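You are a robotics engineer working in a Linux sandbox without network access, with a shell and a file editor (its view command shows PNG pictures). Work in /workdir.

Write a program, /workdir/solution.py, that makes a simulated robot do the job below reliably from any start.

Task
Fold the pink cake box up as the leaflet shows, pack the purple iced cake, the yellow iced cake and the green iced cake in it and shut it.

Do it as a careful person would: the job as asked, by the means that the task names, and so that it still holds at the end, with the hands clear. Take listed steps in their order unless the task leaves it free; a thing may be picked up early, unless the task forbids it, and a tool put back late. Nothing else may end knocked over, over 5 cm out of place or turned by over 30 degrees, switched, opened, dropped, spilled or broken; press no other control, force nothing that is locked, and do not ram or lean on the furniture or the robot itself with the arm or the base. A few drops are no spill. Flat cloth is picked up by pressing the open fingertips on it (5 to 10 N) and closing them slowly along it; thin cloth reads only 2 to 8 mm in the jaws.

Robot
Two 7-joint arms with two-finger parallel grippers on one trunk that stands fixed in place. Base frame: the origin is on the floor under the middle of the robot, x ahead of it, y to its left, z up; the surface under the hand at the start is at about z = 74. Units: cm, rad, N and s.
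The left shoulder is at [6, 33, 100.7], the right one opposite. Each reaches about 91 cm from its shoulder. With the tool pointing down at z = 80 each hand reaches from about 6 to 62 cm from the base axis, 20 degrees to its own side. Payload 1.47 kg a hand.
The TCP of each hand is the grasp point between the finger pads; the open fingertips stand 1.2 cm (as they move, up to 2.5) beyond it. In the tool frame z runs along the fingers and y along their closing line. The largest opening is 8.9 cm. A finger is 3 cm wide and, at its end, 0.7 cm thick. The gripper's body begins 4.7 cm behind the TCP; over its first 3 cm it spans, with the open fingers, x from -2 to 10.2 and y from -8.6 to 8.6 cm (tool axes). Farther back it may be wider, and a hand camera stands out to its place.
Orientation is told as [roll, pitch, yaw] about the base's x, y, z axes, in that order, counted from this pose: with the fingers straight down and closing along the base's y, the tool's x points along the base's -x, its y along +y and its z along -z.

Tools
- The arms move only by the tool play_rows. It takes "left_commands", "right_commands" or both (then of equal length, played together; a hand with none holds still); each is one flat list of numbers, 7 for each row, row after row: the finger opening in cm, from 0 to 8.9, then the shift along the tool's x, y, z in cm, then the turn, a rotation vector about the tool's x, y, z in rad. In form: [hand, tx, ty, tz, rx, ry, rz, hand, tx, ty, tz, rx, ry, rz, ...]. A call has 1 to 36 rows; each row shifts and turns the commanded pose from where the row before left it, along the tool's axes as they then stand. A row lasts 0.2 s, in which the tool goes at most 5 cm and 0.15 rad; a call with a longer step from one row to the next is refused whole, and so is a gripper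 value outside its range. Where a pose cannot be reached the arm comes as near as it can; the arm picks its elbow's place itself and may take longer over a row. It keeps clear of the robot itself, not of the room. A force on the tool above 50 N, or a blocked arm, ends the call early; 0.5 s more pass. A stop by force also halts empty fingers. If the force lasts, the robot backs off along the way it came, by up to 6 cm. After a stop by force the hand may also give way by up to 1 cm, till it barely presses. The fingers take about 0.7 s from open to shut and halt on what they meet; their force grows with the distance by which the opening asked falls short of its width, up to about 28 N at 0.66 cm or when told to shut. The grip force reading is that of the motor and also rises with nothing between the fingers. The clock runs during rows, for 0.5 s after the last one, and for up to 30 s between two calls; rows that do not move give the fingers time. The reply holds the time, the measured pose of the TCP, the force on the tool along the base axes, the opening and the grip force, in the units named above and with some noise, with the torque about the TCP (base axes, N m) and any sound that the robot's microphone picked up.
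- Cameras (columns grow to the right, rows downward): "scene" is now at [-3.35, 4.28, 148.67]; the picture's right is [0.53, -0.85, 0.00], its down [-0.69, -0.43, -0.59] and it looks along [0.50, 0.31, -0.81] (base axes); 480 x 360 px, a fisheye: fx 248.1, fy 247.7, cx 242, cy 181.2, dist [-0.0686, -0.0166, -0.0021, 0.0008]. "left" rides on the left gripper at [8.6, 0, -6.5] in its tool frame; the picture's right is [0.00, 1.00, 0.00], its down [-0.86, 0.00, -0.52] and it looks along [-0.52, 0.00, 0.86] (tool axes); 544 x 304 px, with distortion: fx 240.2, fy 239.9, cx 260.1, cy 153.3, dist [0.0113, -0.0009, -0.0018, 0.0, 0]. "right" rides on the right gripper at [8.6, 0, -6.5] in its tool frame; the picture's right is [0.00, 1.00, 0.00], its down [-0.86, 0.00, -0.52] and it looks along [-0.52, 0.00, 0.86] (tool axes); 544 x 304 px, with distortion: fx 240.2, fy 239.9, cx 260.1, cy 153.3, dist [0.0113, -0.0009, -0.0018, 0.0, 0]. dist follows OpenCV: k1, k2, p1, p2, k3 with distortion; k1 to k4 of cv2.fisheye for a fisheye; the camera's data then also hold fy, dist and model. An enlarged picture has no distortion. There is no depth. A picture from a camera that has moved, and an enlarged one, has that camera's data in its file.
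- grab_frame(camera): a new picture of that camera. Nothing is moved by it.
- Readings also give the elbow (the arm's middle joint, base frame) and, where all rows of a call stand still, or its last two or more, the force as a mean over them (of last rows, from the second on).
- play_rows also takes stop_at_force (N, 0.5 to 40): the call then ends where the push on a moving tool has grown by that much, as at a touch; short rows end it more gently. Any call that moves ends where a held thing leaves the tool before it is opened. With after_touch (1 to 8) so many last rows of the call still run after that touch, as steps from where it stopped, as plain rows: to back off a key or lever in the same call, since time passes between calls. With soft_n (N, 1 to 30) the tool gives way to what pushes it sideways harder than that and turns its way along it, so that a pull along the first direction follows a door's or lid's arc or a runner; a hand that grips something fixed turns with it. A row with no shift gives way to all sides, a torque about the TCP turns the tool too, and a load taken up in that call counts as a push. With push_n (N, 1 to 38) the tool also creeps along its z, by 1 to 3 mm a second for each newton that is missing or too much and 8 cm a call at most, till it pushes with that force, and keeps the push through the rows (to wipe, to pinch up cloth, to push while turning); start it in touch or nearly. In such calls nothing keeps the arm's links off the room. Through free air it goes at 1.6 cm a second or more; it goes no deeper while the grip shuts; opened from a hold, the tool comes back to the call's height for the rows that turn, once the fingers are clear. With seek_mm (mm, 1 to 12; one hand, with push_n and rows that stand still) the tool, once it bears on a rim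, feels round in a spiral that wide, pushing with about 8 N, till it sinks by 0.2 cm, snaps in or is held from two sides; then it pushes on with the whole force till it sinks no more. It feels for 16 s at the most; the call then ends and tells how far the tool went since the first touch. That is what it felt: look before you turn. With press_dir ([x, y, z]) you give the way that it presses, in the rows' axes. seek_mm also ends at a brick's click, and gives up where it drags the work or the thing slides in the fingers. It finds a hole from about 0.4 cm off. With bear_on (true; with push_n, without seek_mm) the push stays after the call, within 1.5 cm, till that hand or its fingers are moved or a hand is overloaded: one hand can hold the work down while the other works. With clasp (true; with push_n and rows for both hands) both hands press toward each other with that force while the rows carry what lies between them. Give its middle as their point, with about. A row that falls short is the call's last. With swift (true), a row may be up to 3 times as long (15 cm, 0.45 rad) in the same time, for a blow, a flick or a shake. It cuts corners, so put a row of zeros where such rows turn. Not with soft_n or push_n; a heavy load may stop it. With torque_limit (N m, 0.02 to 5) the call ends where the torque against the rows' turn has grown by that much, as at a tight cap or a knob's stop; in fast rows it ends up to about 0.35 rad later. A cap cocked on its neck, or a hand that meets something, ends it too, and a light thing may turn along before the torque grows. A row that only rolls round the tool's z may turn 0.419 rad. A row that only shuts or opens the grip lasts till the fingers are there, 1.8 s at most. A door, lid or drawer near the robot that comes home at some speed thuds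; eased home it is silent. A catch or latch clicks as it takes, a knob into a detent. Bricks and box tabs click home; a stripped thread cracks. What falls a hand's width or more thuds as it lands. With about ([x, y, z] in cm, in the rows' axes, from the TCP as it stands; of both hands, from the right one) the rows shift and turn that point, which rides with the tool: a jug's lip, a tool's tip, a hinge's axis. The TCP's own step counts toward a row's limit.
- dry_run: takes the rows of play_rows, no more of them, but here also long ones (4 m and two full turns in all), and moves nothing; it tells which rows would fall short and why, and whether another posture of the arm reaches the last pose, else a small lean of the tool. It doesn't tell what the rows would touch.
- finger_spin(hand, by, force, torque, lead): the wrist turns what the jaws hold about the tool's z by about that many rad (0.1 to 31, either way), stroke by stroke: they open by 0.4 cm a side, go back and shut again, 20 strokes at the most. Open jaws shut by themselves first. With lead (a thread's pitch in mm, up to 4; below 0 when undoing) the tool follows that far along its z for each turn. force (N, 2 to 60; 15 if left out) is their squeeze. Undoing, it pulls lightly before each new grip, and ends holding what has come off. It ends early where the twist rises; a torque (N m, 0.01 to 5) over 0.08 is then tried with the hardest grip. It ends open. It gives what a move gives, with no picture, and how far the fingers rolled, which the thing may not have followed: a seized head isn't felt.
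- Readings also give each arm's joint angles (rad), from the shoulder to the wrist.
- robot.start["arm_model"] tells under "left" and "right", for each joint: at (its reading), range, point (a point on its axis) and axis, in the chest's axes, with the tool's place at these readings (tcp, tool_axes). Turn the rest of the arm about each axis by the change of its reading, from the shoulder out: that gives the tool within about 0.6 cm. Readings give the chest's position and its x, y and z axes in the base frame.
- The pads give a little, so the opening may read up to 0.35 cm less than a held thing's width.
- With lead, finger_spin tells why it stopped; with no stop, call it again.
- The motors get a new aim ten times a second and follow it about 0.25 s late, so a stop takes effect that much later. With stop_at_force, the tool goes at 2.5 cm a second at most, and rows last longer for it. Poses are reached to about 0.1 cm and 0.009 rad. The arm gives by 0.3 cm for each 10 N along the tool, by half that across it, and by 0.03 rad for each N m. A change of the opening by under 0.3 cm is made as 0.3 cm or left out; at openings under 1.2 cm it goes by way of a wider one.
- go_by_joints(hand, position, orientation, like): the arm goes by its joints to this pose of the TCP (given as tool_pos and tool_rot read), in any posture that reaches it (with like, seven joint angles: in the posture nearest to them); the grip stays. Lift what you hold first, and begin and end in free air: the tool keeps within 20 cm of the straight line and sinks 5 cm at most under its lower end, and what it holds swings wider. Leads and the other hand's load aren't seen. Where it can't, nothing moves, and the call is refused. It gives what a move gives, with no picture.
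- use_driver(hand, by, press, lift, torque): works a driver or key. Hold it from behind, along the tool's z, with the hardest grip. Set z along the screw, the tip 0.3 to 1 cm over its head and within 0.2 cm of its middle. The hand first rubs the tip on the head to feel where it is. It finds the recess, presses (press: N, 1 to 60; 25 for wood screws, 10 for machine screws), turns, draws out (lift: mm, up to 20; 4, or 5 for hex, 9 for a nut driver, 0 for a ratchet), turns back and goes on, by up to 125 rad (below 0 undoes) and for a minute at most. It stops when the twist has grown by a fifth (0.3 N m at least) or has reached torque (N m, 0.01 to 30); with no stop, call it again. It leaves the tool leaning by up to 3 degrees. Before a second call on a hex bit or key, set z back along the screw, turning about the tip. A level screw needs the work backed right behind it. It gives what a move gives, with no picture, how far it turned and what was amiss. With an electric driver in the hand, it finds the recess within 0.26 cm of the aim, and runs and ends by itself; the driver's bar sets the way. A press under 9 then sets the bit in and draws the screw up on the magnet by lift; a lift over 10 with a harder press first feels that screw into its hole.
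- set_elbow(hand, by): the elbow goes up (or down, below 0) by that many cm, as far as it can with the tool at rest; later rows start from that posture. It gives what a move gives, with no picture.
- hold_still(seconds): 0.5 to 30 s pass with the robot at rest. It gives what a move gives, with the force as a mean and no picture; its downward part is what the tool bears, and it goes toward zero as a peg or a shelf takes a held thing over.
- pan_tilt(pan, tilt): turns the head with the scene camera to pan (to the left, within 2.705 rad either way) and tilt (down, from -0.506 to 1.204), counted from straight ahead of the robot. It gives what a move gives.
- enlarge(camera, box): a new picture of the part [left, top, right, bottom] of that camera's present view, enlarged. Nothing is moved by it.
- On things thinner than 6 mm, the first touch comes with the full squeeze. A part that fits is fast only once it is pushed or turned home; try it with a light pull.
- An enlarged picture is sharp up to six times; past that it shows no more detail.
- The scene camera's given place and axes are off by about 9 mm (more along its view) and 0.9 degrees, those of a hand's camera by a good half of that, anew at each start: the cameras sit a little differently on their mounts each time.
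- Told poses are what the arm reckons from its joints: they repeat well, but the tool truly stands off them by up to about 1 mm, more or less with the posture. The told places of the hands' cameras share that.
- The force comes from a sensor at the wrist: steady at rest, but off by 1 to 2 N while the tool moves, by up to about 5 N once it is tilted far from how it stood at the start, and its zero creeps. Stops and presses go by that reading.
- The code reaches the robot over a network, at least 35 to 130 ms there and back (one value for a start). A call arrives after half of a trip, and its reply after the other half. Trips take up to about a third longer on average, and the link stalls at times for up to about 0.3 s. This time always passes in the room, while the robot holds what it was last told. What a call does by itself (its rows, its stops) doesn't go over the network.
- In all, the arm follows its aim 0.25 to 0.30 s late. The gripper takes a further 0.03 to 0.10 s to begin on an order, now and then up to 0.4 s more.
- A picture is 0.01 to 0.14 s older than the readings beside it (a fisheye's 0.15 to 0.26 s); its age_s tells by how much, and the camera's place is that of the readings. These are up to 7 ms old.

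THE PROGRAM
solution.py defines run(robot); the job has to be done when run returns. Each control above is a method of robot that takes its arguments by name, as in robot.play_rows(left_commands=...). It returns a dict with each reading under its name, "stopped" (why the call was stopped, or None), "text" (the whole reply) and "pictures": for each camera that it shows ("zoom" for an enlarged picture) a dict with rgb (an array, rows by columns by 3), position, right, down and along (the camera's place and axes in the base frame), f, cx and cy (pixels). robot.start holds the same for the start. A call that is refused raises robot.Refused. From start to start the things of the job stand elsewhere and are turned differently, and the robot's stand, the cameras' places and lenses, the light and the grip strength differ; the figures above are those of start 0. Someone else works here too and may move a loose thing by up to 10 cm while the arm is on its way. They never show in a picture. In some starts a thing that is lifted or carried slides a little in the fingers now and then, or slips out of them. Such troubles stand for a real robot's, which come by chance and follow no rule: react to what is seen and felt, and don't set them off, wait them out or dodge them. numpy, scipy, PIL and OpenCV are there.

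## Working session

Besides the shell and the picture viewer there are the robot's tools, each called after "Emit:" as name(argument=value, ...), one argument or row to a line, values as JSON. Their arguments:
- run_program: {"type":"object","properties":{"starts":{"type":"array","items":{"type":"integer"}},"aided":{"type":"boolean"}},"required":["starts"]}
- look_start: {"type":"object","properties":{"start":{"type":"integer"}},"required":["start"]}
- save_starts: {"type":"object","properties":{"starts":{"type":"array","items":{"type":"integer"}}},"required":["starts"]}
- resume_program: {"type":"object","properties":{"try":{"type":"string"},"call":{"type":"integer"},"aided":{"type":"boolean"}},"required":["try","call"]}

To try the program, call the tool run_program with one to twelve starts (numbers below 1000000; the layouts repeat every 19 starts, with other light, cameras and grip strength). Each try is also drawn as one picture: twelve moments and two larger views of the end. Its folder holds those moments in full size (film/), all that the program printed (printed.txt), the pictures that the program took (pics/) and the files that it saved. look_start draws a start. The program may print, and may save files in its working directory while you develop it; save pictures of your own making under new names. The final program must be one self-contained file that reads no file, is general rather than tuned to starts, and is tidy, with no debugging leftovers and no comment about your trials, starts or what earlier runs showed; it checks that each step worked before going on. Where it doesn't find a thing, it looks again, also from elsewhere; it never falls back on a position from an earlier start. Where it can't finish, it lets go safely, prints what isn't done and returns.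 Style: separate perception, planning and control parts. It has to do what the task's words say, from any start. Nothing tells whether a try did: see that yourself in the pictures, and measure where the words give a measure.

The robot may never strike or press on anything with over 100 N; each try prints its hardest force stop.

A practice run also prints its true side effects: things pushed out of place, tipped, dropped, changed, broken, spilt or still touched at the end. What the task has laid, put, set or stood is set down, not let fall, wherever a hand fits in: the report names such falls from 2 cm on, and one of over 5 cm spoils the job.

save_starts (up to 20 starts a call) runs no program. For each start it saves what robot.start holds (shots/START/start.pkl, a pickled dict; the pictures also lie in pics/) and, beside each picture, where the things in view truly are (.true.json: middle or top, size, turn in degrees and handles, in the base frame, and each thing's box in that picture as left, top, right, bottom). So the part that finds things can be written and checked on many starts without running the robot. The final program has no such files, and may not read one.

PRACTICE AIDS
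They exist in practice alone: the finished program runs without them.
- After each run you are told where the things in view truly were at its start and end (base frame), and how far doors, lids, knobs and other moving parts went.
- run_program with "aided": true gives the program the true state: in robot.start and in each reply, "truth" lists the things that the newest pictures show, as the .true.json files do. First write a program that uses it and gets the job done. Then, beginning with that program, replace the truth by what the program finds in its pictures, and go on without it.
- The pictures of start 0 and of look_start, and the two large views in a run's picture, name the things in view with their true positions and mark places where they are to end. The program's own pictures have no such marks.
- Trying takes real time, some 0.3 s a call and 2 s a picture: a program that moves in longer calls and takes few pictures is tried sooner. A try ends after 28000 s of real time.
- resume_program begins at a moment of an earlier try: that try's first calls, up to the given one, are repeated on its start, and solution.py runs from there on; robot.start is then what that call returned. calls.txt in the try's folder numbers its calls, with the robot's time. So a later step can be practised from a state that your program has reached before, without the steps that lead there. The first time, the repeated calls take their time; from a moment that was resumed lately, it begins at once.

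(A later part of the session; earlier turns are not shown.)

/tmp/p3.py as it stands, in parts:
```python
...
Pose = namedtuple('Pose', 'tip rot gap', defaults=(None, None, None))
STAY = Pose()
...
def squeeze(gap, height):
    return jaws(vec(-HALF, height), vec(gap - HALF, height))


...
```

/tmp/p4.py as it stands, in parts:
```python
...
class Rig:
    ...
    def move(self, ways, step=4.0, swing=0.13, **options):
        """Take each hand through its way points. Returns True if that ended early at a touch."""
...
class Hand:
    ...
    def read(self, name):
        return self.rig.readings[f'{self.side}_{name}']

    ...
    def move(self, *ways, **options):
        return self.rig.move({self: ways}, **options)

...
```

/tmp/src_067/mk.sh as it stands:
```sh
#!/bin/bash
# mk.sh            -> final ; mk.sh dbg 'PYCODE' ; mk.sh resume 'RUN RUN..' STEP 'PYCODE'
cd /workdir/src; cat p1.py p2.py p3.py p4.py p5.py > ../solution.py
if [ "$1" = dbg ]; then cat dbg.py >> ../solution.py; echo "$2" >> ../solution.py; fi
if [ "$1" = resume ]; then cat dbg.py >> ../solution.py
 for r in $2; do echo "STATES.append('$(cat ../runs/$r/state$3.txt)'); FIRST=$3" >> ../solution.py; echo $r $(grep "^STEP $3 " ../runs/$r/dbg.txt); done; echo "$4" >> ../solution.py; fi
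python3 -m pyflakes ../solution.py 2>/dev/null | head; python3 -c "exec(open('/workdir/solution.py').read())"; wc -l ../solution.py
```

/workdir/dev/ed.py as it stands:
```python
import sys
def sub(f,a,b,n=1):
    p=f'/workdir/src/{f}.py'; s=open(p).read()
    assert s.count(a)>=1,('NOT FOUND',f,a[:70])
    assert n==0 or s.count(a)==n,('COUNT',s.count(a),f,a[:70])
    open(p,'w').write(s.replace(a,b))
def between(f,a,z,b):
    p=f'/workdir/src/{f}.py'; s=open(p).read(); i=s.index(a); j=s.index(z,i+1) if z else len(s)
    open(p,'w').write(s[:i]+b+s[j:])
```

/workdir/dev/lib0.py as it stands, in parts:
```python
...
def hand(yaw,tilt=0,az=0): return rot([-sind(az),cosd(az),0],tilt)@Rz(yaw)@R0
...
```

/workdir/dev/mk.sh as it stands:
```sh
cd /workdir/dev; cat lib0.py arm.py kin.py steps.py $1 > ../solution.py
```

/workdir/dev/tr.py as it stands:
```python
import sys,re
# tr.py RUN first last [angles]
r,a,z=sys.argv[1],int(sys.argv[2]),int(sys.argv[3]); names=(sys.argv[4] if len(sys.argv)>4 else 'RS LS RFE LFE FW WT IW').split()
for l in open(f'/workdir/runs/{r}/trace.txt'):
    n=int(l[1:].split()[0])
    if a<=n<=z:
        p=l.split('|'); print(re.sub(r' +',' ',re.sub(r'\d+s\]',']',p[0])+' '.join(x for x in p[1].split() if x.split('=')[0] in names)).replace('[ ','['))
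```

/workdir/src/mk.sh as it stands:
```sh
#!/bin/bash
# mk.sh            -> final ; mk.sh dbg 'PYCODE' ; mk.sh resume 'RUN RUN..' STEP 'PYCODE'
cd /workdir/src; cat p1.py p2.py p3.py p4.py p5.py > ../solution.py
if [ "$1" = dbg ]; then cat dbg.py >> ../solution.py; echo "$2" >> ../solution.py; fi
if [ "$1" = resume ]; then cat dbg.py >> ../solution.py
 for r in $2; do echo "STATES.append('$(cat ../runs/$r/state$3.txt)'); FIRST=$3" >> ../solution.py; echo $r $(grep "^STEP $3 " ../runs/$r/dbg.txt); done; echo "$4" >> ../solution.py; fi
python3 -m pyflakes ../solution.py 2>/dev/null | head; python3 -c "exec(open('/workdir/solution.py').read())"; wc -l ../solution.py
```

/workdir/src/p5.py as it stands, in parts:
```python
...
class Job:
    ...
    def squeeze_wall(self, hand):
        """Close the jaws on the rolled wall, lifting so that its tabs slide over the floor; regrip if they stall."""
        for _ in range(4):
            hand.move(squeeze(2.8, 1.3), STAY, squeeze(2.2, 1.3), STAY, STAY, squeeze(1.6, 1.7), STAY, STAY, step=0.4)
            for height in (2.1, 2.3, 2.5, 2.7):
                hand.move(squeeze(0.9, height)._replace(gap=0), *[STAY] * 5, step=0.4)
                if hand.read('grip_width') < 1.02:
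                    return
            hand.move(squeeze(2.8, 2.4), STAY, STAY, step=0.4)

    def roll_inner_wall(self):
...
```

```bash
cd /workdir && grep -c . runs/068_*/dbg.txt; grep -h "FORCE\|SHORT\|STOP\|posture" runs/068_*/dbg.txt | cut -c1-200 | head -70
```

```text
runs/068_start32/dbg.txt:164
runs/068_start46/dbg.txt:152
runs/068_start55/dbg.txt:173
runs/068_start57/dbg.txt:156
runs/068_start58/dbg.txt:164
runs/068_start59/dbg.txt:175
runs/068_start60/dbg.txt:159
runs/068_start61/dbg.txt:170
runs/068_start62/dbg.txt:168
runs/068_start63/dbg.txt:172
runs/068_start66/dbg.txt:171
runs/068_start73/dbg.txt:177
    SHORT [200 315s] left [-0.85  0.1  -1.63] 0.034 [0.201, 0.499, 0.045, 2.019, 0.81, 1.108, -0.377]
    SHORT [264 439s] right [-0.11 -0.61 -2.01] 0.038 [0.794, 0.518, -0.075, 2.512, -0.319, -0.686, -1.473]
    SHORT [346 602s] right [-0.25  0.08 -1.65] 0.002 [1.133, 0.284, -0.384, 2.037, 0.143, 0.846, 0.737]
    SHORT [348 606s] left [-0.65  0.13 -1.47] 0.02 [0.257, 0.215, 0.047, 2.436, 1.173, 0.693, -0.778]
    SHORT [387 679s] right [-0.89 -0.45 -2.85] 0.048 [0.749, 0.812, 0.136, 1.604, 1.244, 0.492, -0.183]
    SHORT [425 749s] right [ 0.01 -0.88 -2.53] 0.039 [0.958, 0.728, 0.096, 1.712, 1.866, 0.169, -0.73]
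    SHORT [462 807s] right [-0.69 -0.39 -2.34] 0.031 [0.785, 0.642, 0.134, 1.857, 1.482, 0.332, -0.436]
    STOP [502 879s] stopped in row 5 (left hand): the held thing left the tool; the commanded pose is now the measured one
    STOP [556 942s] stopped in row 5 (left hand): the held thing left the tool; the commanded pose is now the measured one
    SHORT [200 316s] left [-0.93  0.2  -1.9 ] 0.04 [0.283, 0.63, 0.04, 1.812, 0.824, 1.122, -0.283]
    SHORT [264 440s] right [-0.16 -0.43 -1.87] 0.034 [0.593, 0.517, -0.098, 2.506, -0.576, -0.707, -1.421]
    SHORT [351 607s] right [-0.1   0.06 -1.2 ] 0.007 [0.831, 0.244, -0.199, 2.059, 0.068, 0.84, 0.665]
    SHORT [353 611s] left [-0.68  0.3  -1.71] 0.024 [0.326, 0.346, 0.063, 2.258, 1.162, 0.667, -0.681]
    SHORT [391 685s] right [-0.97 -0.49 -2.66] 0.042 [0.642, 0.773, 0.12, 1.656, 1.236, 0.564, -0.246]
    SHORT [428 750s] right [-0.11 -0.77 -2.27] 0.034 [0.848, 0.661, 0.082, 1.813, 1.833, 0.248, -0.766]
    SHORT [465 806s] right [-0.67 -0.17 -2.15] 0.027 [0.693, 0.6, 0.093, 1.909, 1.461, 0.417, -0.489]
    SHORT [222 344s] left [-0.95  0.03 -1.76] 0.04 [0.284, 0.602, 0.031, 1.859, 0.86, 1.1, -0.283]
    SHORT [285 465s] right [-0.11 -0.38 -1.78] 0.031 [0.557, 0.515, -0.087, 2.492, -0.66, -0.698, -1.405]
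    STOP [366 622s] stopped in row 2 (left hand): the force on the tool passed its limit at 50 N (the readings are from after the stop); the commanded pose is now the measured one
    SHORT [411 693s] right [-0.21  0.01 -1.32] 0.01 [0.824, 0.241, -0.188, 2.061, 0.056, 0.852, 0.649]
    SHORT [413 698s] left [-0.73  0.1  -1.66] 0.027 [0.321, 0.326, 0.089, 2.286, 1.192, 0.637, -0.668]
    SHORT [451 769s] right [-0.99 -0.52 -2.65] 0.044 [0.648, 0.764, 0.119, 1.667, 1.223, 0.592, -0.262]
    SHORT [489 837s] right [-0.08 -0.73 -2.27] 0.034 [0.864, 0.644, 0.065, 1.841, 1.822, 0.283, -0.784]
    SHORT [526 892s] right [-0.6  -0.31 -2.13] 0.031 [0.679, 0.595, 0.108, 1.92, 1.417, 0.431, -0.482]
    STOP [577 975s] stopped in row 5 (left hand): the held thing left the tool; the commanded pose is now the measured one
    STOP [57 79s] stopped in row 5 (right hand): the held thing left the tool; the commanded pose is now the measured one
    SHORT [201 305s] left [-0.88  0.06 -1.71] 0.035 [0.084, 0.641, 0.038, 1.78, 0.716, 1.227, -0.356]
    SHORT [266 427s] right [-0.2  -0.61 -2.37] 0.038 [0.831, 0.674, -0.218, 2.166, -0.654, -0.569, -1.143]
    STOP [341 571s] stopped in row 7 (right hand): the held thing left the tool; the commanded pose is now the measured one
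    SHORT [355 600s] right [-0.06  0.09 -1.46] 0.009 [1.056, 0.541, -0.375, 1.658, 0.236, 0.983, 0.646]
    SHORT [357 605s] left [-0.7   0.05 -1.63] 0.024 [0.089, 0.347, 0.051, 2.243, 1.012, 0.787, -0.744]
    SHORT [394 675s] right [-0.85 -0.5  -3.28] 0.047 [0.744, 1.068, 0.117, 1.18, 0.984, 0.597, 0.086]
    SHORT [431 742s] right [-0.15 -0.82 -2.95] 0.037 [0.819, 0.939, 0.243, 1.449, 1.192, 0.117, -0.194]
    SHORT [468 800s] right [-0.65 -0.35 -2.76] 0.034 [0.752, 0.859, 0.143, 1.529, 1.127, 0.37, -0.115]
    STOP [539 913s] stopped in row 5 (left hand): the held thing left the tool; the commanded pose is now the measured one
    STOP [65 87s] stopped in row 3 (left hand): the held thing left the tool; the commanded pose is now the measured one
    STOP [80 102s] stopped in row 5 (right hand): the held thing left the tool; the commanded pose is now the measured one
    SHORT [246 352s] left [-0.87  0.05 -1.8 ] 0.039 [0.089, 0.634, 0.031, 1.796, 0.77, 1.183, -0.326]
    SHORT [310 474s] right [-0.22 -0.59 -2.23] 0.037 [0.698, 0.691, -0.159, 2.093, -0.887, -0.562, -1.068]
    SHORT [391 628s] right [ 0.03 -0.06 -1.59] 0.003 [1.009, 0.559, -0.354, 1.628, 0.222, 0.991, 0.552]
    SHORT [393 632s] left [-0.66  0.12 -1.62] 0.022 [0.126, 0.337, 0.042, 2.262, 1.091, 0.73, -0.714]
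    SHORT [432 706s] right [-1.11 -0.42 -3.23] 0.048 [0.726, 1.091, 0.117, 1.129, 0.939, 0.689, 0.054]
    SHORT [469 774s] right [-0.15 -0.65 -2.73] 0.035 [0.826, 0.908, 0.183, 1.47, 1.246, 0.243, -0.3]
    SHORT [506 829s] right [-0.71 -0.49 -2.76] 0.039 [0.74, 0.859, 0.108, 1.513, 1.101, 0.483, -0.178]
    STOP [556 916s] stopped in row 3 (left hand): the held thing left the tool; the commanded pose is now the measured one
    SHORT [222 350s] left [-0.88  0.23 -1.8 ] 0.038 [0.286, 0.625, 0.026, 1.82, 0.846, 1.117, -0.279]
    SHORT [251 400s] right [-0.11 -0.42 -1.79] 0.033 [0.538, 0.524, -0.084, 2.477, -0.674, -0.693, -1.4]
    SHORT [312 522s] right [-0.18 -0.38 -1.88] 0.033 [0.546, 0.529, -0.091, 2.471, -0.675, -0.695, -1.395]
    SHORT [367 629s] left [-0.68  0.26 -1.74] 0.025 [0.337, 0.346, 0.065, 2.262, 1.201, 0.644, -0.674]
    SHORT [425 736s] right [-0.1  -0.02 -1.28] 0.008 [0.826, 0.264, -0.204, 2.033, 0.065, 0.857, 0.625]
    SHORT [427 741s] left [-0.72  0.21 -1.78] 0.03 [0.353, 0.346, 0.051, 2.262, 1.201, 0.642, -0.672]
    SHORT [465 814s] right [-1.02 -0.43 -2.51] 0.042 [0.634, 0.773, 0.12, 1.649, 1.203, 0.6, -0.25]
    SHORT [502 883s] right [-0.22 -0.69 -2.3 ] 0.035 [0.824, 0.653, 0.094, 1.831, 1.785, 0.279, -0.768]
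    SHORT [539 941s] right [-0.61 -0.25 -2.26] 0.028 [0.681, 0.606, 0.093, 1.906, 1.422, 0.442, -0.49]
    SHORT [244 363s] left [-1.03  0.13 -1.7 ] 0.041 [0.18, 0.59, 0.042, 1.873, 0.782, 1.152, -0.342]
    SHORT [388 644s] right [ 0.   -0.   -1.37] 0.008 [1.018, 0.367, -0.33, 1.908, 0.159, 0.887, 0.665]
    SHORT [390 649s] left [-0.75  0.11 -1.62] 0.03 [0.22, 0.304, 0.049, 2.314, 1.119, 0.717, -0.735]
    SHORT [429 723s] right [-1.07 -0.53 -2.88] 0.045 [0.707, 0.885, 0.131, 1.48, 1.138, 0.548, -0.108]
    STOP [67 98s] stopped in row 5 (left hand): the held thing left the tool; the commanded pose is now the measured one
    STOP [90 124s] stopped in row 5 (left hand): the held thing left the tool; the commanded pose is now the measured one
    SHORT [256 381s] left [-0.91  0.17 -1.86] 0.041 [0.288, 0.641, 0.026, 1.798, 0.836, 1.131, -0.281]
    SHORT [320 507s] right [-0.23 -0.45 -1.79] 0.032 [0.579, 0.524, -0.108, 2.477, -0.642, -0.691, -1.384]
    SHORT [403 673s] right [ 0.01 -0.02 -1.28] 0.004 [0.841, 0.269, -0.222, 2.028, 0.077, 0.852, 0.635]
    SHORT [405 677s] left [-0.75  0.23 -1.79] 0.021 [0.323, 0.354, 0.065, 2.25, 1.169, 0.66, -0.677]
    SHORT [443 751s] right [-0.97 -0.45 -2.68] 0.044 [0.641, 0.792, 0.113, 1.625, 1.213, 0.59, -0.232]
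    SHORT [480 821s] right [-0.12 -0.77 -2.37] 0.035 [0.867, 0.674, 0.049, 1.799, 1.803, 0.274, -0.742]
    SHORT [517 879s] right [-0.62 -0.25 -2.15] 0.027 [0.67, 0.618, 0.115, 1.888, 1.424, 0.41, -0.471]
    STOP [557 952s] stopped in row 5 (left hand): the held thing left the tool; the commanded pose is now the measured one
    SHORT [244 373s] left [-0.86  0.13 -1.81] 0.039 [0.168, 0.586, 0.051, 1.883, 0.799, 1.129, -0.325]
    SHORT [307 494s] right [-0.22 -0.45 -1.98] 0.035 [0.74, 0.578, -0.175, 2.356, -0.642, -0.649, -1.281]
```

```bash
cd /workdir && python3 dev/tr.py 068_start55 352 412; sed -n '360,368p' runs/068_start55/calls.txt | cut -c1-200
```

```text
[353 ] r 2 [0.01 -18.87 3.3 ] d [0.01 -0.05 -0.04] g 4.4 0.0 F [-1.48 -0.84 0.4 ] RS=92 LS=92 RFE=88 LFE=88 FW=38 WT=10 IW=1
[354 ] r 21 [-0.02 -7.57 6.03] d [-0.02 -0.06 -0.1 ] g 4.35 0.1 F [-1.65 -2.14 0.1 ] RS=92 LS=92 RFE=90 LFE=90 FW=86 WT=15 IW=4
[355 ] r 5 [0.06 -5.95 5.64] d [0.06 -0.12 0.07] g 4.4 0.2 F [-0.61 -3.72 1.5 ] RS=92 LS=92 RFE=90 LFE=90 FW=91 WT=24 IW=9
[356 ] r 4 [0.06 -5.27 4.82] d [0.06 -0.3 0.17] g 4.47 2.3 F [-2.57 -5.66 5.5 ] RS=92 LS=92 RFE=91 LFE=91 FW=91 WT=42 IW=12
[357 ] r 4 [0.1 -4.97 3.82] d [0.1 -0.2 0.23] g 4.47 1.9 F [-1.32 -3.53 5.2 ] RS=92 LS=92 RFE=91 LFE=91 FW=91 WT=66 IW=12
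[358 ] r 5 [0.05 -5.13 2.95] d [0.05 0.09 0.29] g 4.45 1.3 F [-0.19 -0.6 5.4 ] RS=92 LS=92 RFE=90 LFE=90 FW=90 WT=71 IW=34
[359 ] r 7 [-0.01 -5.49 2.79] d [-0.01 -0.21 0.07] g 2.65 9.3 F [-1.31 -3.73 4.4 ] RS=92 LS=92 RFE=90 LFE=90 FW=89 WT=98 IW=34
[360 ] r 3 [0.03 -5.59 2.69] d [0.03 -0.02 0.25] g 2.73 5.1 F [-1.15 -2.13 6.1 ] RS=92 LS=92 RFE=90 LFE=90 FW=90 WT=99 IW=38
[361 ] r 11 [0.09 -5.82 1.56] d [0.09 0.16 -0.14] g 2.08 10.8 F [3.34 2.38 -3.1 ] RS=92 LS=92 RFE=90 LFE=90 FW=88 WT=98 IW=60
[362 ] r 7 [-0.03 -5.95 1.73] d [-0.03 0.38 -0.37] g 2.0 19.9 F [3.33 7.08 -7.3 ] RS=92 LS=92 RFE=90 LFE=90 FW=88 WT=95 IW=64
[363 ] r 6 [-0.07 -6.04 1.89] d [-0.07 0.3 -0.41] g 1.88 17.9 F [3.05 6.57 -7.4 ] RS=92 LS=92 RFE=90 LFE=90 FW=88 WT=90 IW=72
[364 ] r 6 [-0.12 -6.1 2.02] d [-0.12 0.23 -0.48] g 1.75 14.4 F [3.47 5.68 -8.1 ] RS=92 LS=92 RFE=90 LFE=90 FW=88 WT=85 IW=79
[365 ] r 6 [-0.14 -6.26 2.18] d [-0.14 0.08 -0.52] g 1.45 21.9 F [1.6 4.14 -7. ] RS=92 LS=92 RFE=90 LFE=90 FW=89 WT=75 IW=95
[366 ] r 5 [-0.01 -6.16 2.34] d [-0.01 -0.77 -0.06] g 1.88 1.3 F [0.37 1.21 3.6 ] RS=92 LS=92 RFE=90 LFE=90 FW=88 WT=82 IW=75
[367 ] r 7 [-0.1 -6.3 6.16] d [-0.09 -0.14 -0.2 ] g 2.8 0.1 F [-0.4 -0.21 0.3 ] RS=92 LS=92 RFE=89 LFE=88 FW=52 WT=56 IW=47
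[368 ] r 3 [-0.1 -6.34 16.06] d [-0.04 -0.09 -0.1 ] g 2.8 0.1 F [-0.39 -0.31 0. ] RS=92 LS=92 RFE=89 LFE=88 FW=52 WT=56 IW=47
[369 ] l 7 [0.69 1.96 4.54] d [-0.1 -0.07 0.07] g 0.0 18.0 F [-0.28 -0.71 0.7 ] RS=92 LS=92 RFE=89 LFE=88 FW=52 WT=56 IW=47
[370 ] l 3 [0.59 5.11 13.39] d [-0.06 0. -0.04] g 0.0 17.4 F [-0.49 -0.61 0.1 ] RS=92 LS=92 RFE=89 LFE=88 FW=52 WT=56 IW=47
[378 ] l 1 [0.08 2.48 11.98] d [0.08 -0.02 -0.02] g 0.0 17.8 F [-0.38 -0.52 0.3 ] RS=92 LS=92 RFE=89 LFE=88 FW=52 WT=56 IW=47
[379 ] l 24 [0.1 2.42 1.47] d [0.1 -0.08 -0.03] g 0.0 18.0 F [-0.18 -0.41 1.4 ] RS=92 LS=92 RFE=89 LFE=88 FW=52 WT=56 IW=47
[380 ] l 8 [0.11 2.42 0.58] d [0.11 -0.08 0.58] g 0.0 18.3 F [-0.18 -0.51 1.4 ] RS=92 LS=92 RFE=89 LFE=88 FW=52 WT=56 IW=47
[381 ] l 4 [0.12 2.41 0.48] d [0.01 -0.02 -0.1 ] g 0.0 17.7 F [-4.47 1.52 11.7 ] RS=92 LS=92 RFE=89 LFE=88 FW=52 WT=56 IW=47
[382 ] l 6 [0.13 2.4 0.45] d [0.79 -0.35 -0.03] g 0.0 18.2 F [1.23 -3.15 30. ] RS=92 LS=92 RFE=89 LFE=88 FW=52 WT=56 IW=47
[383 ] l 4 [0.13 2.41 0.45] d [-0.09 0.18 -0. ] g 0.0 17.7 F [0.52 -0.48 29.1 ] RS=92 LS=92 RFE=89 LFE=88 FW=52 WT=56 IW=47
[384 ] r 2 [-1.6 -27.35 17.98] d [-0.06 -0.05 -0.02] g 0.0 17.9 F [-0.4 -0.02 0.4 ] RS=92 LS=92 RFE=89 LFE=88 FW=52 WT=56 IW=47
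[386 ] r 2 [10.91 -2.98 3.95] d [0.01 0.02 -0. ] g 0.0 18.1 F [-0.19 -0.31 0.2 ] RS=92 LS=92 RFE=89 LFE=88 FW=52 WT=56 IW=47
[387 ] r 13 [10.92 -2.98 3.98] d [0.02 0.02 0.03] g 0.0 17.6 F [-0.5 -0.12 0.3 ] RS=92 LS=92 RFE=89 LFE=88 FW=52 WT=56 IW=47
[388 ] r 2 [10.86 -3.02 11.03] d [-0.04 -0.02 0.03] g 0.0 18.0 F [-0.4 -0.02 0.1 ] RS=92 LS=92 RFE=89 LFE=88 FW=52 WT=56 IW=47
[390 ] r 2 [-10.87 -2.94 3.94] d [0.03 0.06 -0.01] g 0.0 17.8 F [-0.3 0.09 0.2 ] RS=92 LS=92 RFE=89 LFE=88 FW=52 WT=56 IW=47
[391 ] r 13 [-10.91 -3.01 4.01] d [-0.01 -0.01 0.06] g 0.0 18.2 F [-0.5 -0.02 0.3 ] RS=92 LS=92 RFE=89 LFE=88 FW=52 WT=56 IW=47
[392 ] r 2 [-10.9 -3.02 11. ] d [-0. -0.02 0. ] g 0.0 17.7 F [-0.39 -0.22 0. ] RS=92 LS=92 RFE=89 LFE=88 FW=52 WT=56 IW=47
[393 ] r 3 [-10.9 -2.95 10.97] d [0. 0.05 -0.03] g 7.15 0.0 F [-0.3 -0.01 0.2 ] RS=92 LS=92 RFE=89 LFE=88 FW=52 WT=56 IW=47
[398 ] r 1 [0.05 -7.88 10.56] d [0.05 0.01 0.04] g 7.15 0.1 F [-0.59 -0.32 0.5 ] RS=92 LS=92 RFE=89 LFE=88 FW=52 WT=56 IW=47
[402 ] r 3 [0.01 -7.85 2.47] d [0.01 0.04 -0.05] g 7.15 0.0 F [-0.49 -0.32 0.2 ] RS=92 LS=92 RFE=89 LFE=88 FW=50 WT=56 IW=47
[403 ] r 10 [0.03 -3.63 4.05] d [0.03 -0.11 -0.07] g 7.25 1.3 F [-0.97 -3.24 -2. ] RS=92 LS=92 RFE=89 LFE=89 FW=85 WT=56 IW=47
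[404 ] r 5 [0.04 -4.91 3.23] d [0.04 0. 0.09] g 3.88 0.9 F [-0.93 -1.64 1.2 ] RS=92 LS=92 RFE=90 LFE=90 FW=88 WT=62 IW=50
[405 ] r 4 [0.06 -5.28 2.85] d [0.06 0.01 0.13] g 3.05 1.3 F [-0.33 -1.81 3.2 ] RS=92 LS=92 RFE=90 LFE=90 FW=90 WT=70 IW=60
[406 ] r 3 [0.07 -5.7 2.63] d [0.07 -0.12 0.19] g 2.65 3.7 F [-1.53 -4.27 5. ] RS=92 LS=92 RFE=90 LFE=90 FW=90 WT=72 IW=73
[407 ] r 11 [-0.04 -5.94 1.56] d [-0.04 0.04 -0.14] g 1.8 3.7 F [-1.08 1.86 0.4 ] RS=92 LS=92 RFE=90 LFE=90 FW=88 WT=84 IW=80
[408 ] r 7 [-0.04 -6.35 1.74] d [-0.04 -0.01 -0.36] g 0.93 19.1 F [-1.37 1.65 -7.6 ] RS=92 LS=92 RFE=90 LFE=90 FW=90 WT=71 IW=109
[409 ] r 8 [0.21 -6.28 1.23] d [0.21 0.05 -0.87] g 0.95 19.7 F [-11.08 -8.05 23.7 ] RS=92 LS=92 RFE=90 LFE=90 FW=90 WT=80 IW=100
[410 ] r 3 [0.22 -6.3 1.22] d [0.01 -0.01 -1.07] g 0.95 19.5 F [-1.75 -1.17 4.2 ] RS=92 LS=92 RFE=90 LFE=90 FW=90 WT=80 IW=100
[411 ] r 12 [-0.22 -5.3 9.68] d [-0.22 -0.02 -1.32] g 2.95 0.0 F [-0.19 -0.31 0.3 ] RS=92 LS=92 RFE=90 LFE=90 FW=89 WT=81 IW=98
360 610.4 s play_rows
361 613.2 s play_rows
362 615.3 s play_rows
363 617.1 s play_rows
364 618.9 s play_rows
365 620.7 s play_rows
366 621.6 s play_rows
367 623.8 s play_rows
368 625.0 s play_rows
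```

```bash
cd /workdir && for d in runs/068_*; do r=$(basename $d); a=$(grep "^STEP 9 " $d/dbg.txt | sed 's/.*\[\([0-9]*\) .*/\1/'); z=$(grep "^STEP 10 " $d/dbg.txt | sed 's/.*\[\([0-9]*\) .*/\1/'); echo "== $r"; python3 dev/tr.py $r $((a+22)) $((z-2)) 'WT IW' | awk '{print}' | sed 's/ d \[[^]]*\]//' | cut -c1-100 | head -12; done 2>&1 | grep -v "^$" | head -90
```

```text
== 068_start32
[340 ] r 3 [0.07 -5.56 2.62] g 2.77 5.4 F [1.02 -0.33 3.8 ] WT=98 IW=40
[341 ] r 11 [-0.06 -5.72 1.32] g 2.15 15.4 F [3.12 7.23 -6.5 ] WT=96 IW=61
[342 ] r 7 [-0.12 -6.41 1.64] g 0.93 28.1 F [-1.33 1.81 -7.9 ] WT=71 IW=109
[343 ] r 8 [-0.05 -6.36 1.5 ] g 0.96 28.1 F [-13.42 -10.43 26.4 ] WT=78 IW=102
[344 ] r 8 [0.27 -6.36 0.61] g 0.96 28.0 F [-9.14 -11.45 32.3 ] WT=81 IW=100
== 068_start46
[340 ] r 3 [0.04 -5.6 2.68] g 2.77 4.5 F [-1.01 0.12 4.5 ] WT=99 IW=38
[341 ] r 11 [-0.05 -5.85 1.44] g 2.15 11.2 F [3.15 4.75 -5.8 ] WT=97 IW=61
[342 ] r 7 [-0.17 -5.96 1.72] g 2.07 18.9 F [1.46 8.53 -7.3 ] WT=94 IW=64
[343 ] r 6 [-0.16 -6. 1.8 ] g 2.03 17.9 F [1.48 8.24 -8. ] WT=92 IW=67
[344 ] r 6 [-0.17 -6.24 2.02] g 1.56 20.1 F [-0.19 5.1 -6.9 ] WT=78 IW=90
[345 ] r 6 [-0.21 -6.31 2.17] g 1.36 16.6 F [0.83 4.88 -7.6 ] WT=73 IW=99
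[346 ] r 5 [0.08 -5.51 2.61] g 2.89 1.9 F [-0.2 -2.62 3.3 ] WT=70 IW=66
[347 ] r 11 [0.04 -6.12 1.59] g 1.76 3.7 F [1.85 -1.97 -2.6 ] WT=80 IW=84
[348 ] r 7 [-0.01 -6.5 1.73] g 0.94 18.6 F [2.05 -0.65 -6. ] WT=71 IW=109
[349 ] r 8 [0.11 -6.47 1.29] g 0.97 19.5 F [-7.43 -10.49 24.4 ] WT=80 IW=100
== 068_start55
[360 ] r 3 [0.03 -5.59 2.69] g 2.73 5.1 F [-1.15 -2.13 6.1 ] WT=99 IW=38
[361 ] r 11 [0.09 -5.82 1.56] g 2.08 10.8 F [3.34 2.38 -3.1 ] WT=98 IW=60
[362 ] r 7 [-0.03 -5.95 1.73] g 2.0 19.9 F [3.33 7.08 -7.3 ] WT=95 IW=64
[363 ] r 6 [-0.07 -6.04 1.89] g 1.88 17.9 F [3.05 6.57 -7.4 ] WT=90 IW=72
[364 ] r 6 [-0.12 -6.1 2.02] g 1.75 14.4 F [3.47 5.68 -8.1 ] WT=85 IW=79
[365 ] r 6 [-0.14 -6.26 2.18] g 1.45 21.9 F [1.6 4.14 -7. ] WT=75 IW=95
[366 ] r 5 [-0.01 -6.16 2.34] g 1.88 1.3 F [0.37 1.21 3.6 ] WT=82 IW=75
[367 ] r 7 [-0.1 -6.3 6.16] g 2.8 0.1 F [-0.4 -0.21 0.3 ] WT=56 IW=47
[368 ] r 3 [-0.1 -6.34 16.06] g 2.8 0.1 F [-0.39 -0.31 0. ] WT=56 IW=47
[369 ] l 7 [0.69 1.96 4.54] g 0.0 18.0 F [-0.28 -0.71 0.7 ] WT=56 IW=47
[370 ] l 3 [0.59 5.11 13.39] g 0.0 17.4 F [-0.49 -0.61 0.1 ] WT=56 IW=47
[378 ] l 1 [0.08 2.48 11.98] g 0.0 17.8 F [-0.38 -0.52 0.3 ] WT=56 IW=47
== 068_start57
[342 ] r 1 [0.01 -5.22 2.87] g 3.16 1.2 F [-1.13 -1.36 4.1 ] WT=98 IW=24
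[343 ] r 3 [0.01 -5.64 2.68] g 2.68 4.8 F [-3.22 -5.18 7. ] WT=99 IW=38
[344 ] r 11 [0.22 -5.83 1.69] g 2.08 15.7 F [4.02 1.52 -0.2 ] WT=98 IW=58
[345 ] r 7 [0.08 -6. 1.71] g 2.0 25.6 F [5.16 6.29 -6.7 ] WT=96 IW=62
[346 ] r 6 [0.03 -6.04 1.8 ] g 1.92 23.9 F [4.84 6.67 -7.6 ] WT=93 IW=66
[347 ] r 6 [0.02 -6.07 2. ] g 1.84 21.2 F [3.54 4.8 -7.7 ] WT=89 IW=73
[348 ] r 6 [-0. -6.13 2.08] g 1.76 18.8 F [4.13 5.13 -8.9 ] WT=86 IW=78
[349 ] r 5 [0.01 -5.49 2.49] g 2.88 2.5 F [-1.3 -3.78 3.5 ] WT=80 IW=55
[350 ] r 11 [0.17 -6.02 1.48] g 1.96 15.0 F [4.06 -0.98 -3. ] WT=88 IW=73
[351 ] r 7 [0.14 -6.27 1.67] g 1.52 19.4 F [5.57 2.51 -7.1 ] WT=76 IW=92
[352 ] r 6 [0.09 -6.52 1.71] g 0.96 21.9 F [4.82 -0.24 -7.9 ] WT=71 IW=109
[353 ] r 8 [0.12 -6.51 1.52] g 0.96 22.5 F [-9.44 -12.33 26.4 ] WT=80 IW=101
== 068_start58
[386 ] r 3 [0.08 -5.5 2.8 ] g 2.73 5.6 F [-1.03 -1.07 7.8 ] WT=99 IW=38
[387 ] r 11 [0.03 -5.68 1.47] g 2.12 15.1 F [3.17 5.4 -4.5 ] WT=97 IW=61
[388 ] r 7 [-0.09 -6.36 1.72] g 0.93 23.3 F [-2.15 1.57 -5.5 ] WT=71 IW=109
[389 ] r 8 [0.02 -6.32 1.57] g 0.95 24.2 F [-16.28 -8.59 27.8 ] WT=80 IW=101
== 068_start59
[420 ] r 3 [-0.03 -5.68 2.59] g 2.55 9.1 F [-1.71 -2.57 6.6 ] WT=98 IW=47
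[421 ] r 11 [0.05 -5.69 1.61] g 2.05 15.8 F [2.77 6.21 -2.8 ] WT=96 IW=62
[422 ] r 7 [-0.07 -6.31 1.87] g 0.92 26.8 F [0.08 3.31 -5.5 ] WT=71 IW=110
[423 ] r 8 [-0.03 -6.3 1.74] g 0.97 26.7 F [-11.91 -5.45 25.6 ] WT=80 IW=100
== 068_start60
[383 ] r 3 [-0.06 -5.8 2.52] g 2.64 3.7 F [-2.22 -4.65 3.3 ] WT=99 IW=44
[384 ] r 11 [0.05 -5.98 1.42] g 2.12 15.6 F [2.71 1.47 -4.3 ] WT=95 IW=64
[385 ] r 7 [-0.01 -6.51 1.71] g 0.92 21.9 F [0.66 -2.56 -6.3 ] WT=71 IW=109
[386 ] r 8 [0.06 -6.46 1.46] g 0.96 22.8 F [-9.97 -13.84 26. ] WT=80 IW=101
== 068_start61
[396 ] r 3 [0.03 -5.51 2.73] g 2.81 6.2 F [-0.95 -0.86 5.1 ] WT=99 IW=36
[397 ] r 11 [0.13 -5.81 1.67] g 2.05 13.0 F [4.03 2.95 -2.4 ] WT=98 IW=60
[398 ] r 7 [-0.02 -5.97 1.84] g 1.87 22.0 F [3.69 6.94 -6. ] WT=90 IW=72
[399 ] r 6 [-0.04 -6.04 1.93] g 1.8 20.0 F [2.87 5.58 -6.7 ] WT=86 IW=77
[400 ] r 6 [-0.08 -6.42 2.07] g 0.97 20.4 F [4.63 1.28 -7.4 ] WT=70 IW=110
[401 ] r 8 [-0.03 -6.41 1.68] g 0.97 20.3 F [-10.1 -10.23 27. ] WT=81 IW=100
== 068_start62
[383 ] r 3 [0.06 -5.72 2.65] g 2.81 6.6 F [0.22 -0.9 3.9 ] WT=98 IW=40
[384 ] r 11 [-0.05 -5.83 1.42] g 2.13 15.2 F [2.9 4.66 -5.9 ] WT=97 IW=61
[385 ] r 7 [-0.14 -6.45 1.73] g 0.91 21.8 F [-3. 0.14 -7.1 ] WT=71 IW=109
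[386 ] r 8 [0.14 -6.41 1.26] g 0.95 21.8 F [-12.99 -9.78 24.3 ] WT=80 IW=100
== 068_start63
[427 ] r 3 [0.02 -5.5 2.7 ] g 2.76 5.9 F [-0.81 0.16 5.5 ] WT=99 IW=37
[428 ] r 11 [-0.01 -5.76 1.46] g 2.12 14.9 F [3.79 4.77 -4.8 ] WT=97 IW=61
[429 ] r 7 [-0.07 -6.38 1.69] g 0.92 26.4 F [2.14 1.4 -4.7 ] WT=71 IW=109
[430 ] r 8 [-0.06 -6.36 1.63] g 0.96 26.0 F [-11.34 -8.51 27.2 ] WT=76 IW=104
[431 ] r 8 [-0.02 -6.32 1.53] g 0.96 26.5 F [-14.74 -10.86 35.6 ] WT=81 IW=100
== 068_start66
[411 ] r 3 [0.05 -5.5 2.75] g 2.69 2.5 F [-2.38 -0.69 7.2 ] WT=99 IW=38
[412 ] r 11 [0.01 -5.7 1.45] g 2.12 13.2 F [2.75 6.71 -6.2 ] WT=97 IW=61
[413 ] r 7 [-0.07 -5.87 1.67] g 1.91 17.2 F [2.48 8.3 -8.3 ] WT=88 IW=74
[414 ] r 6 [-0.13 -6.16 1.87] g 1.41 20.2 F [2.46 6.2 -8.4 ] WT=73 IW=99
[415 ] r 6 [-0.16 -6.23 1.94] g 1.24 16.1 F [2.59 5.4 -8.8 ] WT=70 IW=104
[416 ] r 6 [-0.17 -6.35 1.99] g 0.97 19.8 F [2.52 4.7 -11.9 ] WT=70 IW=110
[417 ] r 8 [-0.12 -6.36 1.5 ] g 0.97 19.1 F [-14.09 -8.35 26.8 ] WT=80 IW=101
== 068_start73
[439 ] r 3 [0.04 -5.59 2.74] g 2.81 5.3 F [-0.43 -1.62 5.1 ] WT=98 IW=38
[440 ] r 11 [0.12 -5.79 1.6 ] g 2.04 12.6 F [4.83 3.92 -2.7 ] WT=98 IW=60
[441 ] r 7 [-0.03 -6.13 1.74] g 1.68 16.9 F [3.72 6.27 -6.2 ] WT=82 IW=83
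[442 ] r 6 [-0.05 -6.41 1.96] g 0.95 21.2 F [-1.23 -1.56 -8.1 ] WT=70 IW=110
[443 ] r 8 [0.24 -6.28 1.44] g 0.95 21.9 F [-10.09 -13.87 24.3 ] WT=80 IW=100
```

```bash
cd /workdir && cat > /tmp/e3.py <<'EOF'
exec(open('/workdir/dev/ed.py').read())
sub('p5',"""            hand.move(squeeze(2.8, 2.4), STAY, STAY, step=0.4)
""","""            hand.move(Pose(gap=2.8), STAY, STAY, STAY, squeeze(2.8, 2.4), step=0.4)
""")
EOF
python3 /tmp/e3.py; src/mk.sh resume '068_start55 068_start57 068_start46' 9 'TRIES=2; LAST=10'
```

```text
068_start55 STEP 9 [338 568s] roll the inner wall over the ears real 629 cpu 30
068_start57 STEP 9 [320 530s] roll the inner wall over the ears real 590 cpu 28
068_start46 STEP 9 [318 541s] roll the inner wall over the ears real 642 cpu 30
1863 ../solution.py
```

Emit:
resume_program(
  try="runs/068_start55",
  call=338,
  aided=true,
)

```text
start 55: the program ran to its end; ended at 633 s after 33 calls; force stops 0; side effects: cake box is still touched; picture: runs/069_start55/film.png
truly, at the start (base frame, cm): pink cake box middle [44.8, 14.5, 74.1], turned -73.0 degrees; purple iced cake middle [43.5, 38.5, 75.2], turned -122.0 degrees; pink cake box inside top [45.0, 14.6, 74.3], turned -73.0 degrees; yellow iced cake middle [35.3, 37.5, 75.2], turned -172.0 degrees; green iced cake middle [54.4, -7.1, 75.2], turned -18.0 degrees; pink cake box right side middle [48.0, 4.2, 74.1], turned to 0.0 degrees (shut 90.0, open 0.0); pink cake box right front ear middle [39.4, 1.5, 74.1], turned to -0.0 degrees (shut 90.0, open 0.0); pink cake box left front ear middle [33.0, 22.2, 74.1], turned to -0.0 degrees (shut 90.0, open 0.0); pink cake box left side middle [41.6, 24.8, 74.1], turned to 0.0 degrees (shut 90.0, open 0.0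); pink cake box right back ear middle [56.4, 6.8, 74.1], turned to 0.0 degrees (shut 90.0, open 0.0); pink cake box front wall middle [36.4, 11.9, 74.1], turned to -0.0 degrees (shut 90.0, open 0.0); pink cake box wall top middle [34.0, 11.2, 74.1], turned to -0.0 degrees (shut 90.0, open 0.0); pink cake box inner wall middle [31.7, 10.5, 74.1], turned to 0.0 degrees (shut 90.0, open 0.0); pink cake box back wall middle [53.3, 17.1, 74.1], turned to -0.0 degrees (shut 90.0, open 0.0); pink cake box left back ear middle [50.0, 27.4, 74.1], turned to 0.0 degrees (shut 90.0, open 0.0); pink cake box right lid wing middle [64.3, 10.3, 74.1], turned to 0.0 degrees (shut 90.0, open 0.0)
truly, at the end (base frame, cm): pink cake box middle [46.3, 2.4, 74.1], turned -2.0 degrees; purple iced cake middle [43.5, 38.5, 75.2], turned -122.0 degrees; pink cake box inside top [46.3, 2.6, 74.3], turned -2.0 degrees; yellow iced cake middle [35.3, 37.5, 75.2], turned -172.0 degrees; green iced cake middle [55.2, -20.3, 75.2], turned -18.0 degrees; pink cake box back wall middle [46.7, 11.3, 74.2], turned to 0.6 degrees (shut 90.0, open 0.0); pink cake box left back ear middle [40.4, 9.3, 76.2], turned to 84.0 degrees (shut 90.0, open 0.0); pink cake box right back ear middle [52.7, 8.8, 76.2], turned to 84.1 degrees (shut 90.0, open 0.0); pink cake box wall top middle [46.1, -3.9, 78.5], turned to 80.3 degrees (shut 90.0, open 0.0); pink cake box left side middle [37.8, 2.8, 76.3], turned to 91.7 degrees (shut 90.0, open 0.0); pink cake box right side middle [54.9, 2.1, 76.3], turned to 91.7 degrees (shut 90.0, open 0.0); pink cake box inner wall middle [46.1, -3.5, 76.4], turned to 98.6 degrees (shut 90.0, open 0.0); pink cake box front wall middle [46.1, -4.2, 76.3], turned to 89.4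 degrees (shut 90.0, open 0.0); pink cake box right front ear middle [52.0, -4.1, 76.2], turned to 89.6 degrees (shut 90.0, open 0.0); pink cake box left front ear middle [40.2, -3.7, 76.2], turned to 89.6 degrees (shut 90.0, open 0.0); pink cake box lid middle [47.0, 19.6, 74.2], turned to -0.2 degrees (shut 90.0, open 0.0)
truly, parts that move: pink cake box right side turns from 90 (shut) to 0 (open) degrees: 0 at the start, -0.1 to 157.8 on the way, 91.7 at the end; pink cake box right front ear turns from 90 (shut) to 0 (open) degrees: -0 at the start, -69.3 to 148.9 on the way, 89.6 at the end; pink cake box left front ear turns from 90 (shut) to 0 (open) degrees: -0 at the start, -68.4 to 148.3 on the way, 89.6 at the end; pink cake box left side turns from 90 (shut) to 0 (open) degrees: 0 at the start, 0 to 157.4 on the way, 91.7 at the end; pink cake box right back ear turns from 90 (shut) to 0 (open) degrees: 0 at the start, -69.3 to 142.5 on the way, 84.1 at the end; pink cake box front wall turns from 90 (shut) to 0 (open) degrees: -0 at the start, -0 to 90.7 on the way, 89.4 at the end; pink cake box wall top turns from 90 (shut) to 0 (open) degrees: -0 at the start, -0.1 to 99 on the way, 80.3 at the end; pink cake box inner wall turns from 90 (shut) to 0 (open) degrees: 0 at the start, 0 to 109.1 on the way, 98.6 at the end
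The box is folded, packed and shut.
END [371 633s] real 68
```

Emit:
resume_program(
  try="runs/068_start57",
  call=320,
  aided=true,
)

```text
start 57: the program ran to its end; ended at 605 s after 37 calls; force stops 0; side effects: cake box is still touched; picture: runs/070_start57/film.png
truly, at the start (base frame, cm): pink cake box middle [50.2, 24.1, 74.1], turned -59.0 degrees; purple iced cake middle [42.4, 46.2, 75.2], turned 139.0 degrees; pink cake box inside top [50.4, 24.2, 74.3], turned -59.0 degrees; yellow iced cake middle [53.6, 49.2, 75.2], turned 144.0 degrees; green iced cake middle [64.0, 7.0, 75.2], turned 148.0 degrees; pink cake box right front ear middle [47.9, 10.3, 74.1], turned to -0.0 degrees (shut 90.0, open 0.0); pink cake box left back ear middle [52.3, 37.9, 74.1], turned to 0.0 degrees (shut 90.0, open 0.0); pink cake box left side middle [44.7, 33.5, 74.1], turned to 0.0 degrees (shut 90.0, open 0.0); pink cake box wall top middle [40.5, 18.4, 74.1], turned to -0.0 degrees (shut 90.0, open 0.0); pink cake box inner wall middle [38.4, 17.1, 74.1], turned to 0.0 degrees (shut 90.0, open 0.0); pink cake box right side middle [55.7, 14.8, 74.1], turned to 0.0 degrees (shut 90.0, open 0.0); pink cake box front wall middle [42.6, 19.7, 74.1], turned to -0.0 degrees (shut 90.0, open 0.0); pink cake box left lid wing middle [60.2, 41.4, 74.1], turned to 0.0 degrees (shut 90.0, open 0.0); pink cake box left front ear middle [36.9, 28.8, 74.1], turned to -0.0 degrees (shut 90.0, open 0.0); pink cake box back wall middle [57.8, 28.6, 74.1], turned to -0.0 degrees (shut 90.0, open 0.0); pink cake box right back ear middle [63.2, 19.3, 74.1], turned to 0.0 degrees (shut 90.0, open 0.0)
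truly, at the end (base frame, cm): pink cake box middle [49.5, 12.3, 74.1], turned -4.0 degrees; purple iced cake middle [42.4, 46.2, 75.2], turned 139.0 degrees; pink cake box inside top [49.6, 12.5, 74.3], turned -4.0 degrees; yellow iced cake middle [53.6, 49.2, 75.2], turned 144.0 degrees; green iced cake middle [63.1, -10.0, 75.2], turned 147.0 degrees; pink cake box back wall middle [50.1, 21.1, 74.2], turned to 0.6 degrees (shut 90.0, open 0.0); pink cake box right back ear middle [56.1, 18.5, 76.2], turned to 84.4 degrees (shut 90.0, open 0.0); pink cake box left back ear middle [43.8, 19.3, 76.2], turned to 84.3 degrees (shut 90.0, open 0.0); pink cake box wall top middle [49.1, 6.0, 78.5], turned to 80.6 degrees (shut 90.0, open 0.0); pink cake box inner wall middle [49.2, 6.4, 76.4], turned to 98.3 degrees (shut 90.0, open 0.0); pink cake box front wall middle [49.1, 5.6, 76.3], turned to 89.4 degrees (shut 90.0, open 0.0); pink cake box right side middle [58.1, 11.7, 76.3], turned to 91.7 degrees (shut 90.0, open 0.0); pink cake box left side middle [41.0, 12.9, 76.3], turned to 91.7 degrees (shut 90.0, open 0.0); pink cake box right front ear middle [55.0, 5.6, 76.2], turned to 89.6 degrees (shut 90.0, open 0.0); pink cake box left front ear middle [43.3, 6.4, 76.2], turned to 89.6 degrees (shut 90.0, open 0.0); pink cake box lid middle [50.7, 29.4, 74.2], turned to -0.2 degrees (shut 90.0, open 0.0)
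truly, parts that move: pink cake box right front ear turns from 90 (shut) to 0 (open) degrees: -0 at the start, -70.7 to 149.2 on the way, 89.6 at the end; pink cake box left back ear turns from 90 (shut) to 0 (open) degrees: 0 at the start, -69.7 to 143.3 on the way, 84.3 at the end; pink cake box left side turns from 90 (shut) to 0 (open) degrees: 0 at the start, 0 to 157.9 on the way, 91.7 at the end; pink cake box wall top turns from 90 (shut) to 0 (open) degrees: -0 at the start, -0.1 to 99 on the way, 80.6 at the end; pink cake box inner wall turns from 90 (shut) to 0 (open) degrees: 0 at the start, 0 to 109.6 on the way, 98.3 at the end; pink cake box right side turns from 90 (shut) to 0 (open) degrees: 0 at the start, 0 to 158.2 on the way, 91.7 at the end; pink cake box front wall turns from 90 (shut) to 0 (open) degrees: -0 at the start, -0 to 90.9 on the way, 89.4 at the end; pink cake box left lid wing turns from 90 (shut) to 0 (open) degrees: 0 at the start, 0 to 0.1 on the way, 0.1 at the end
The box is folded, packed and shut.
END [357 605s] real 80
```

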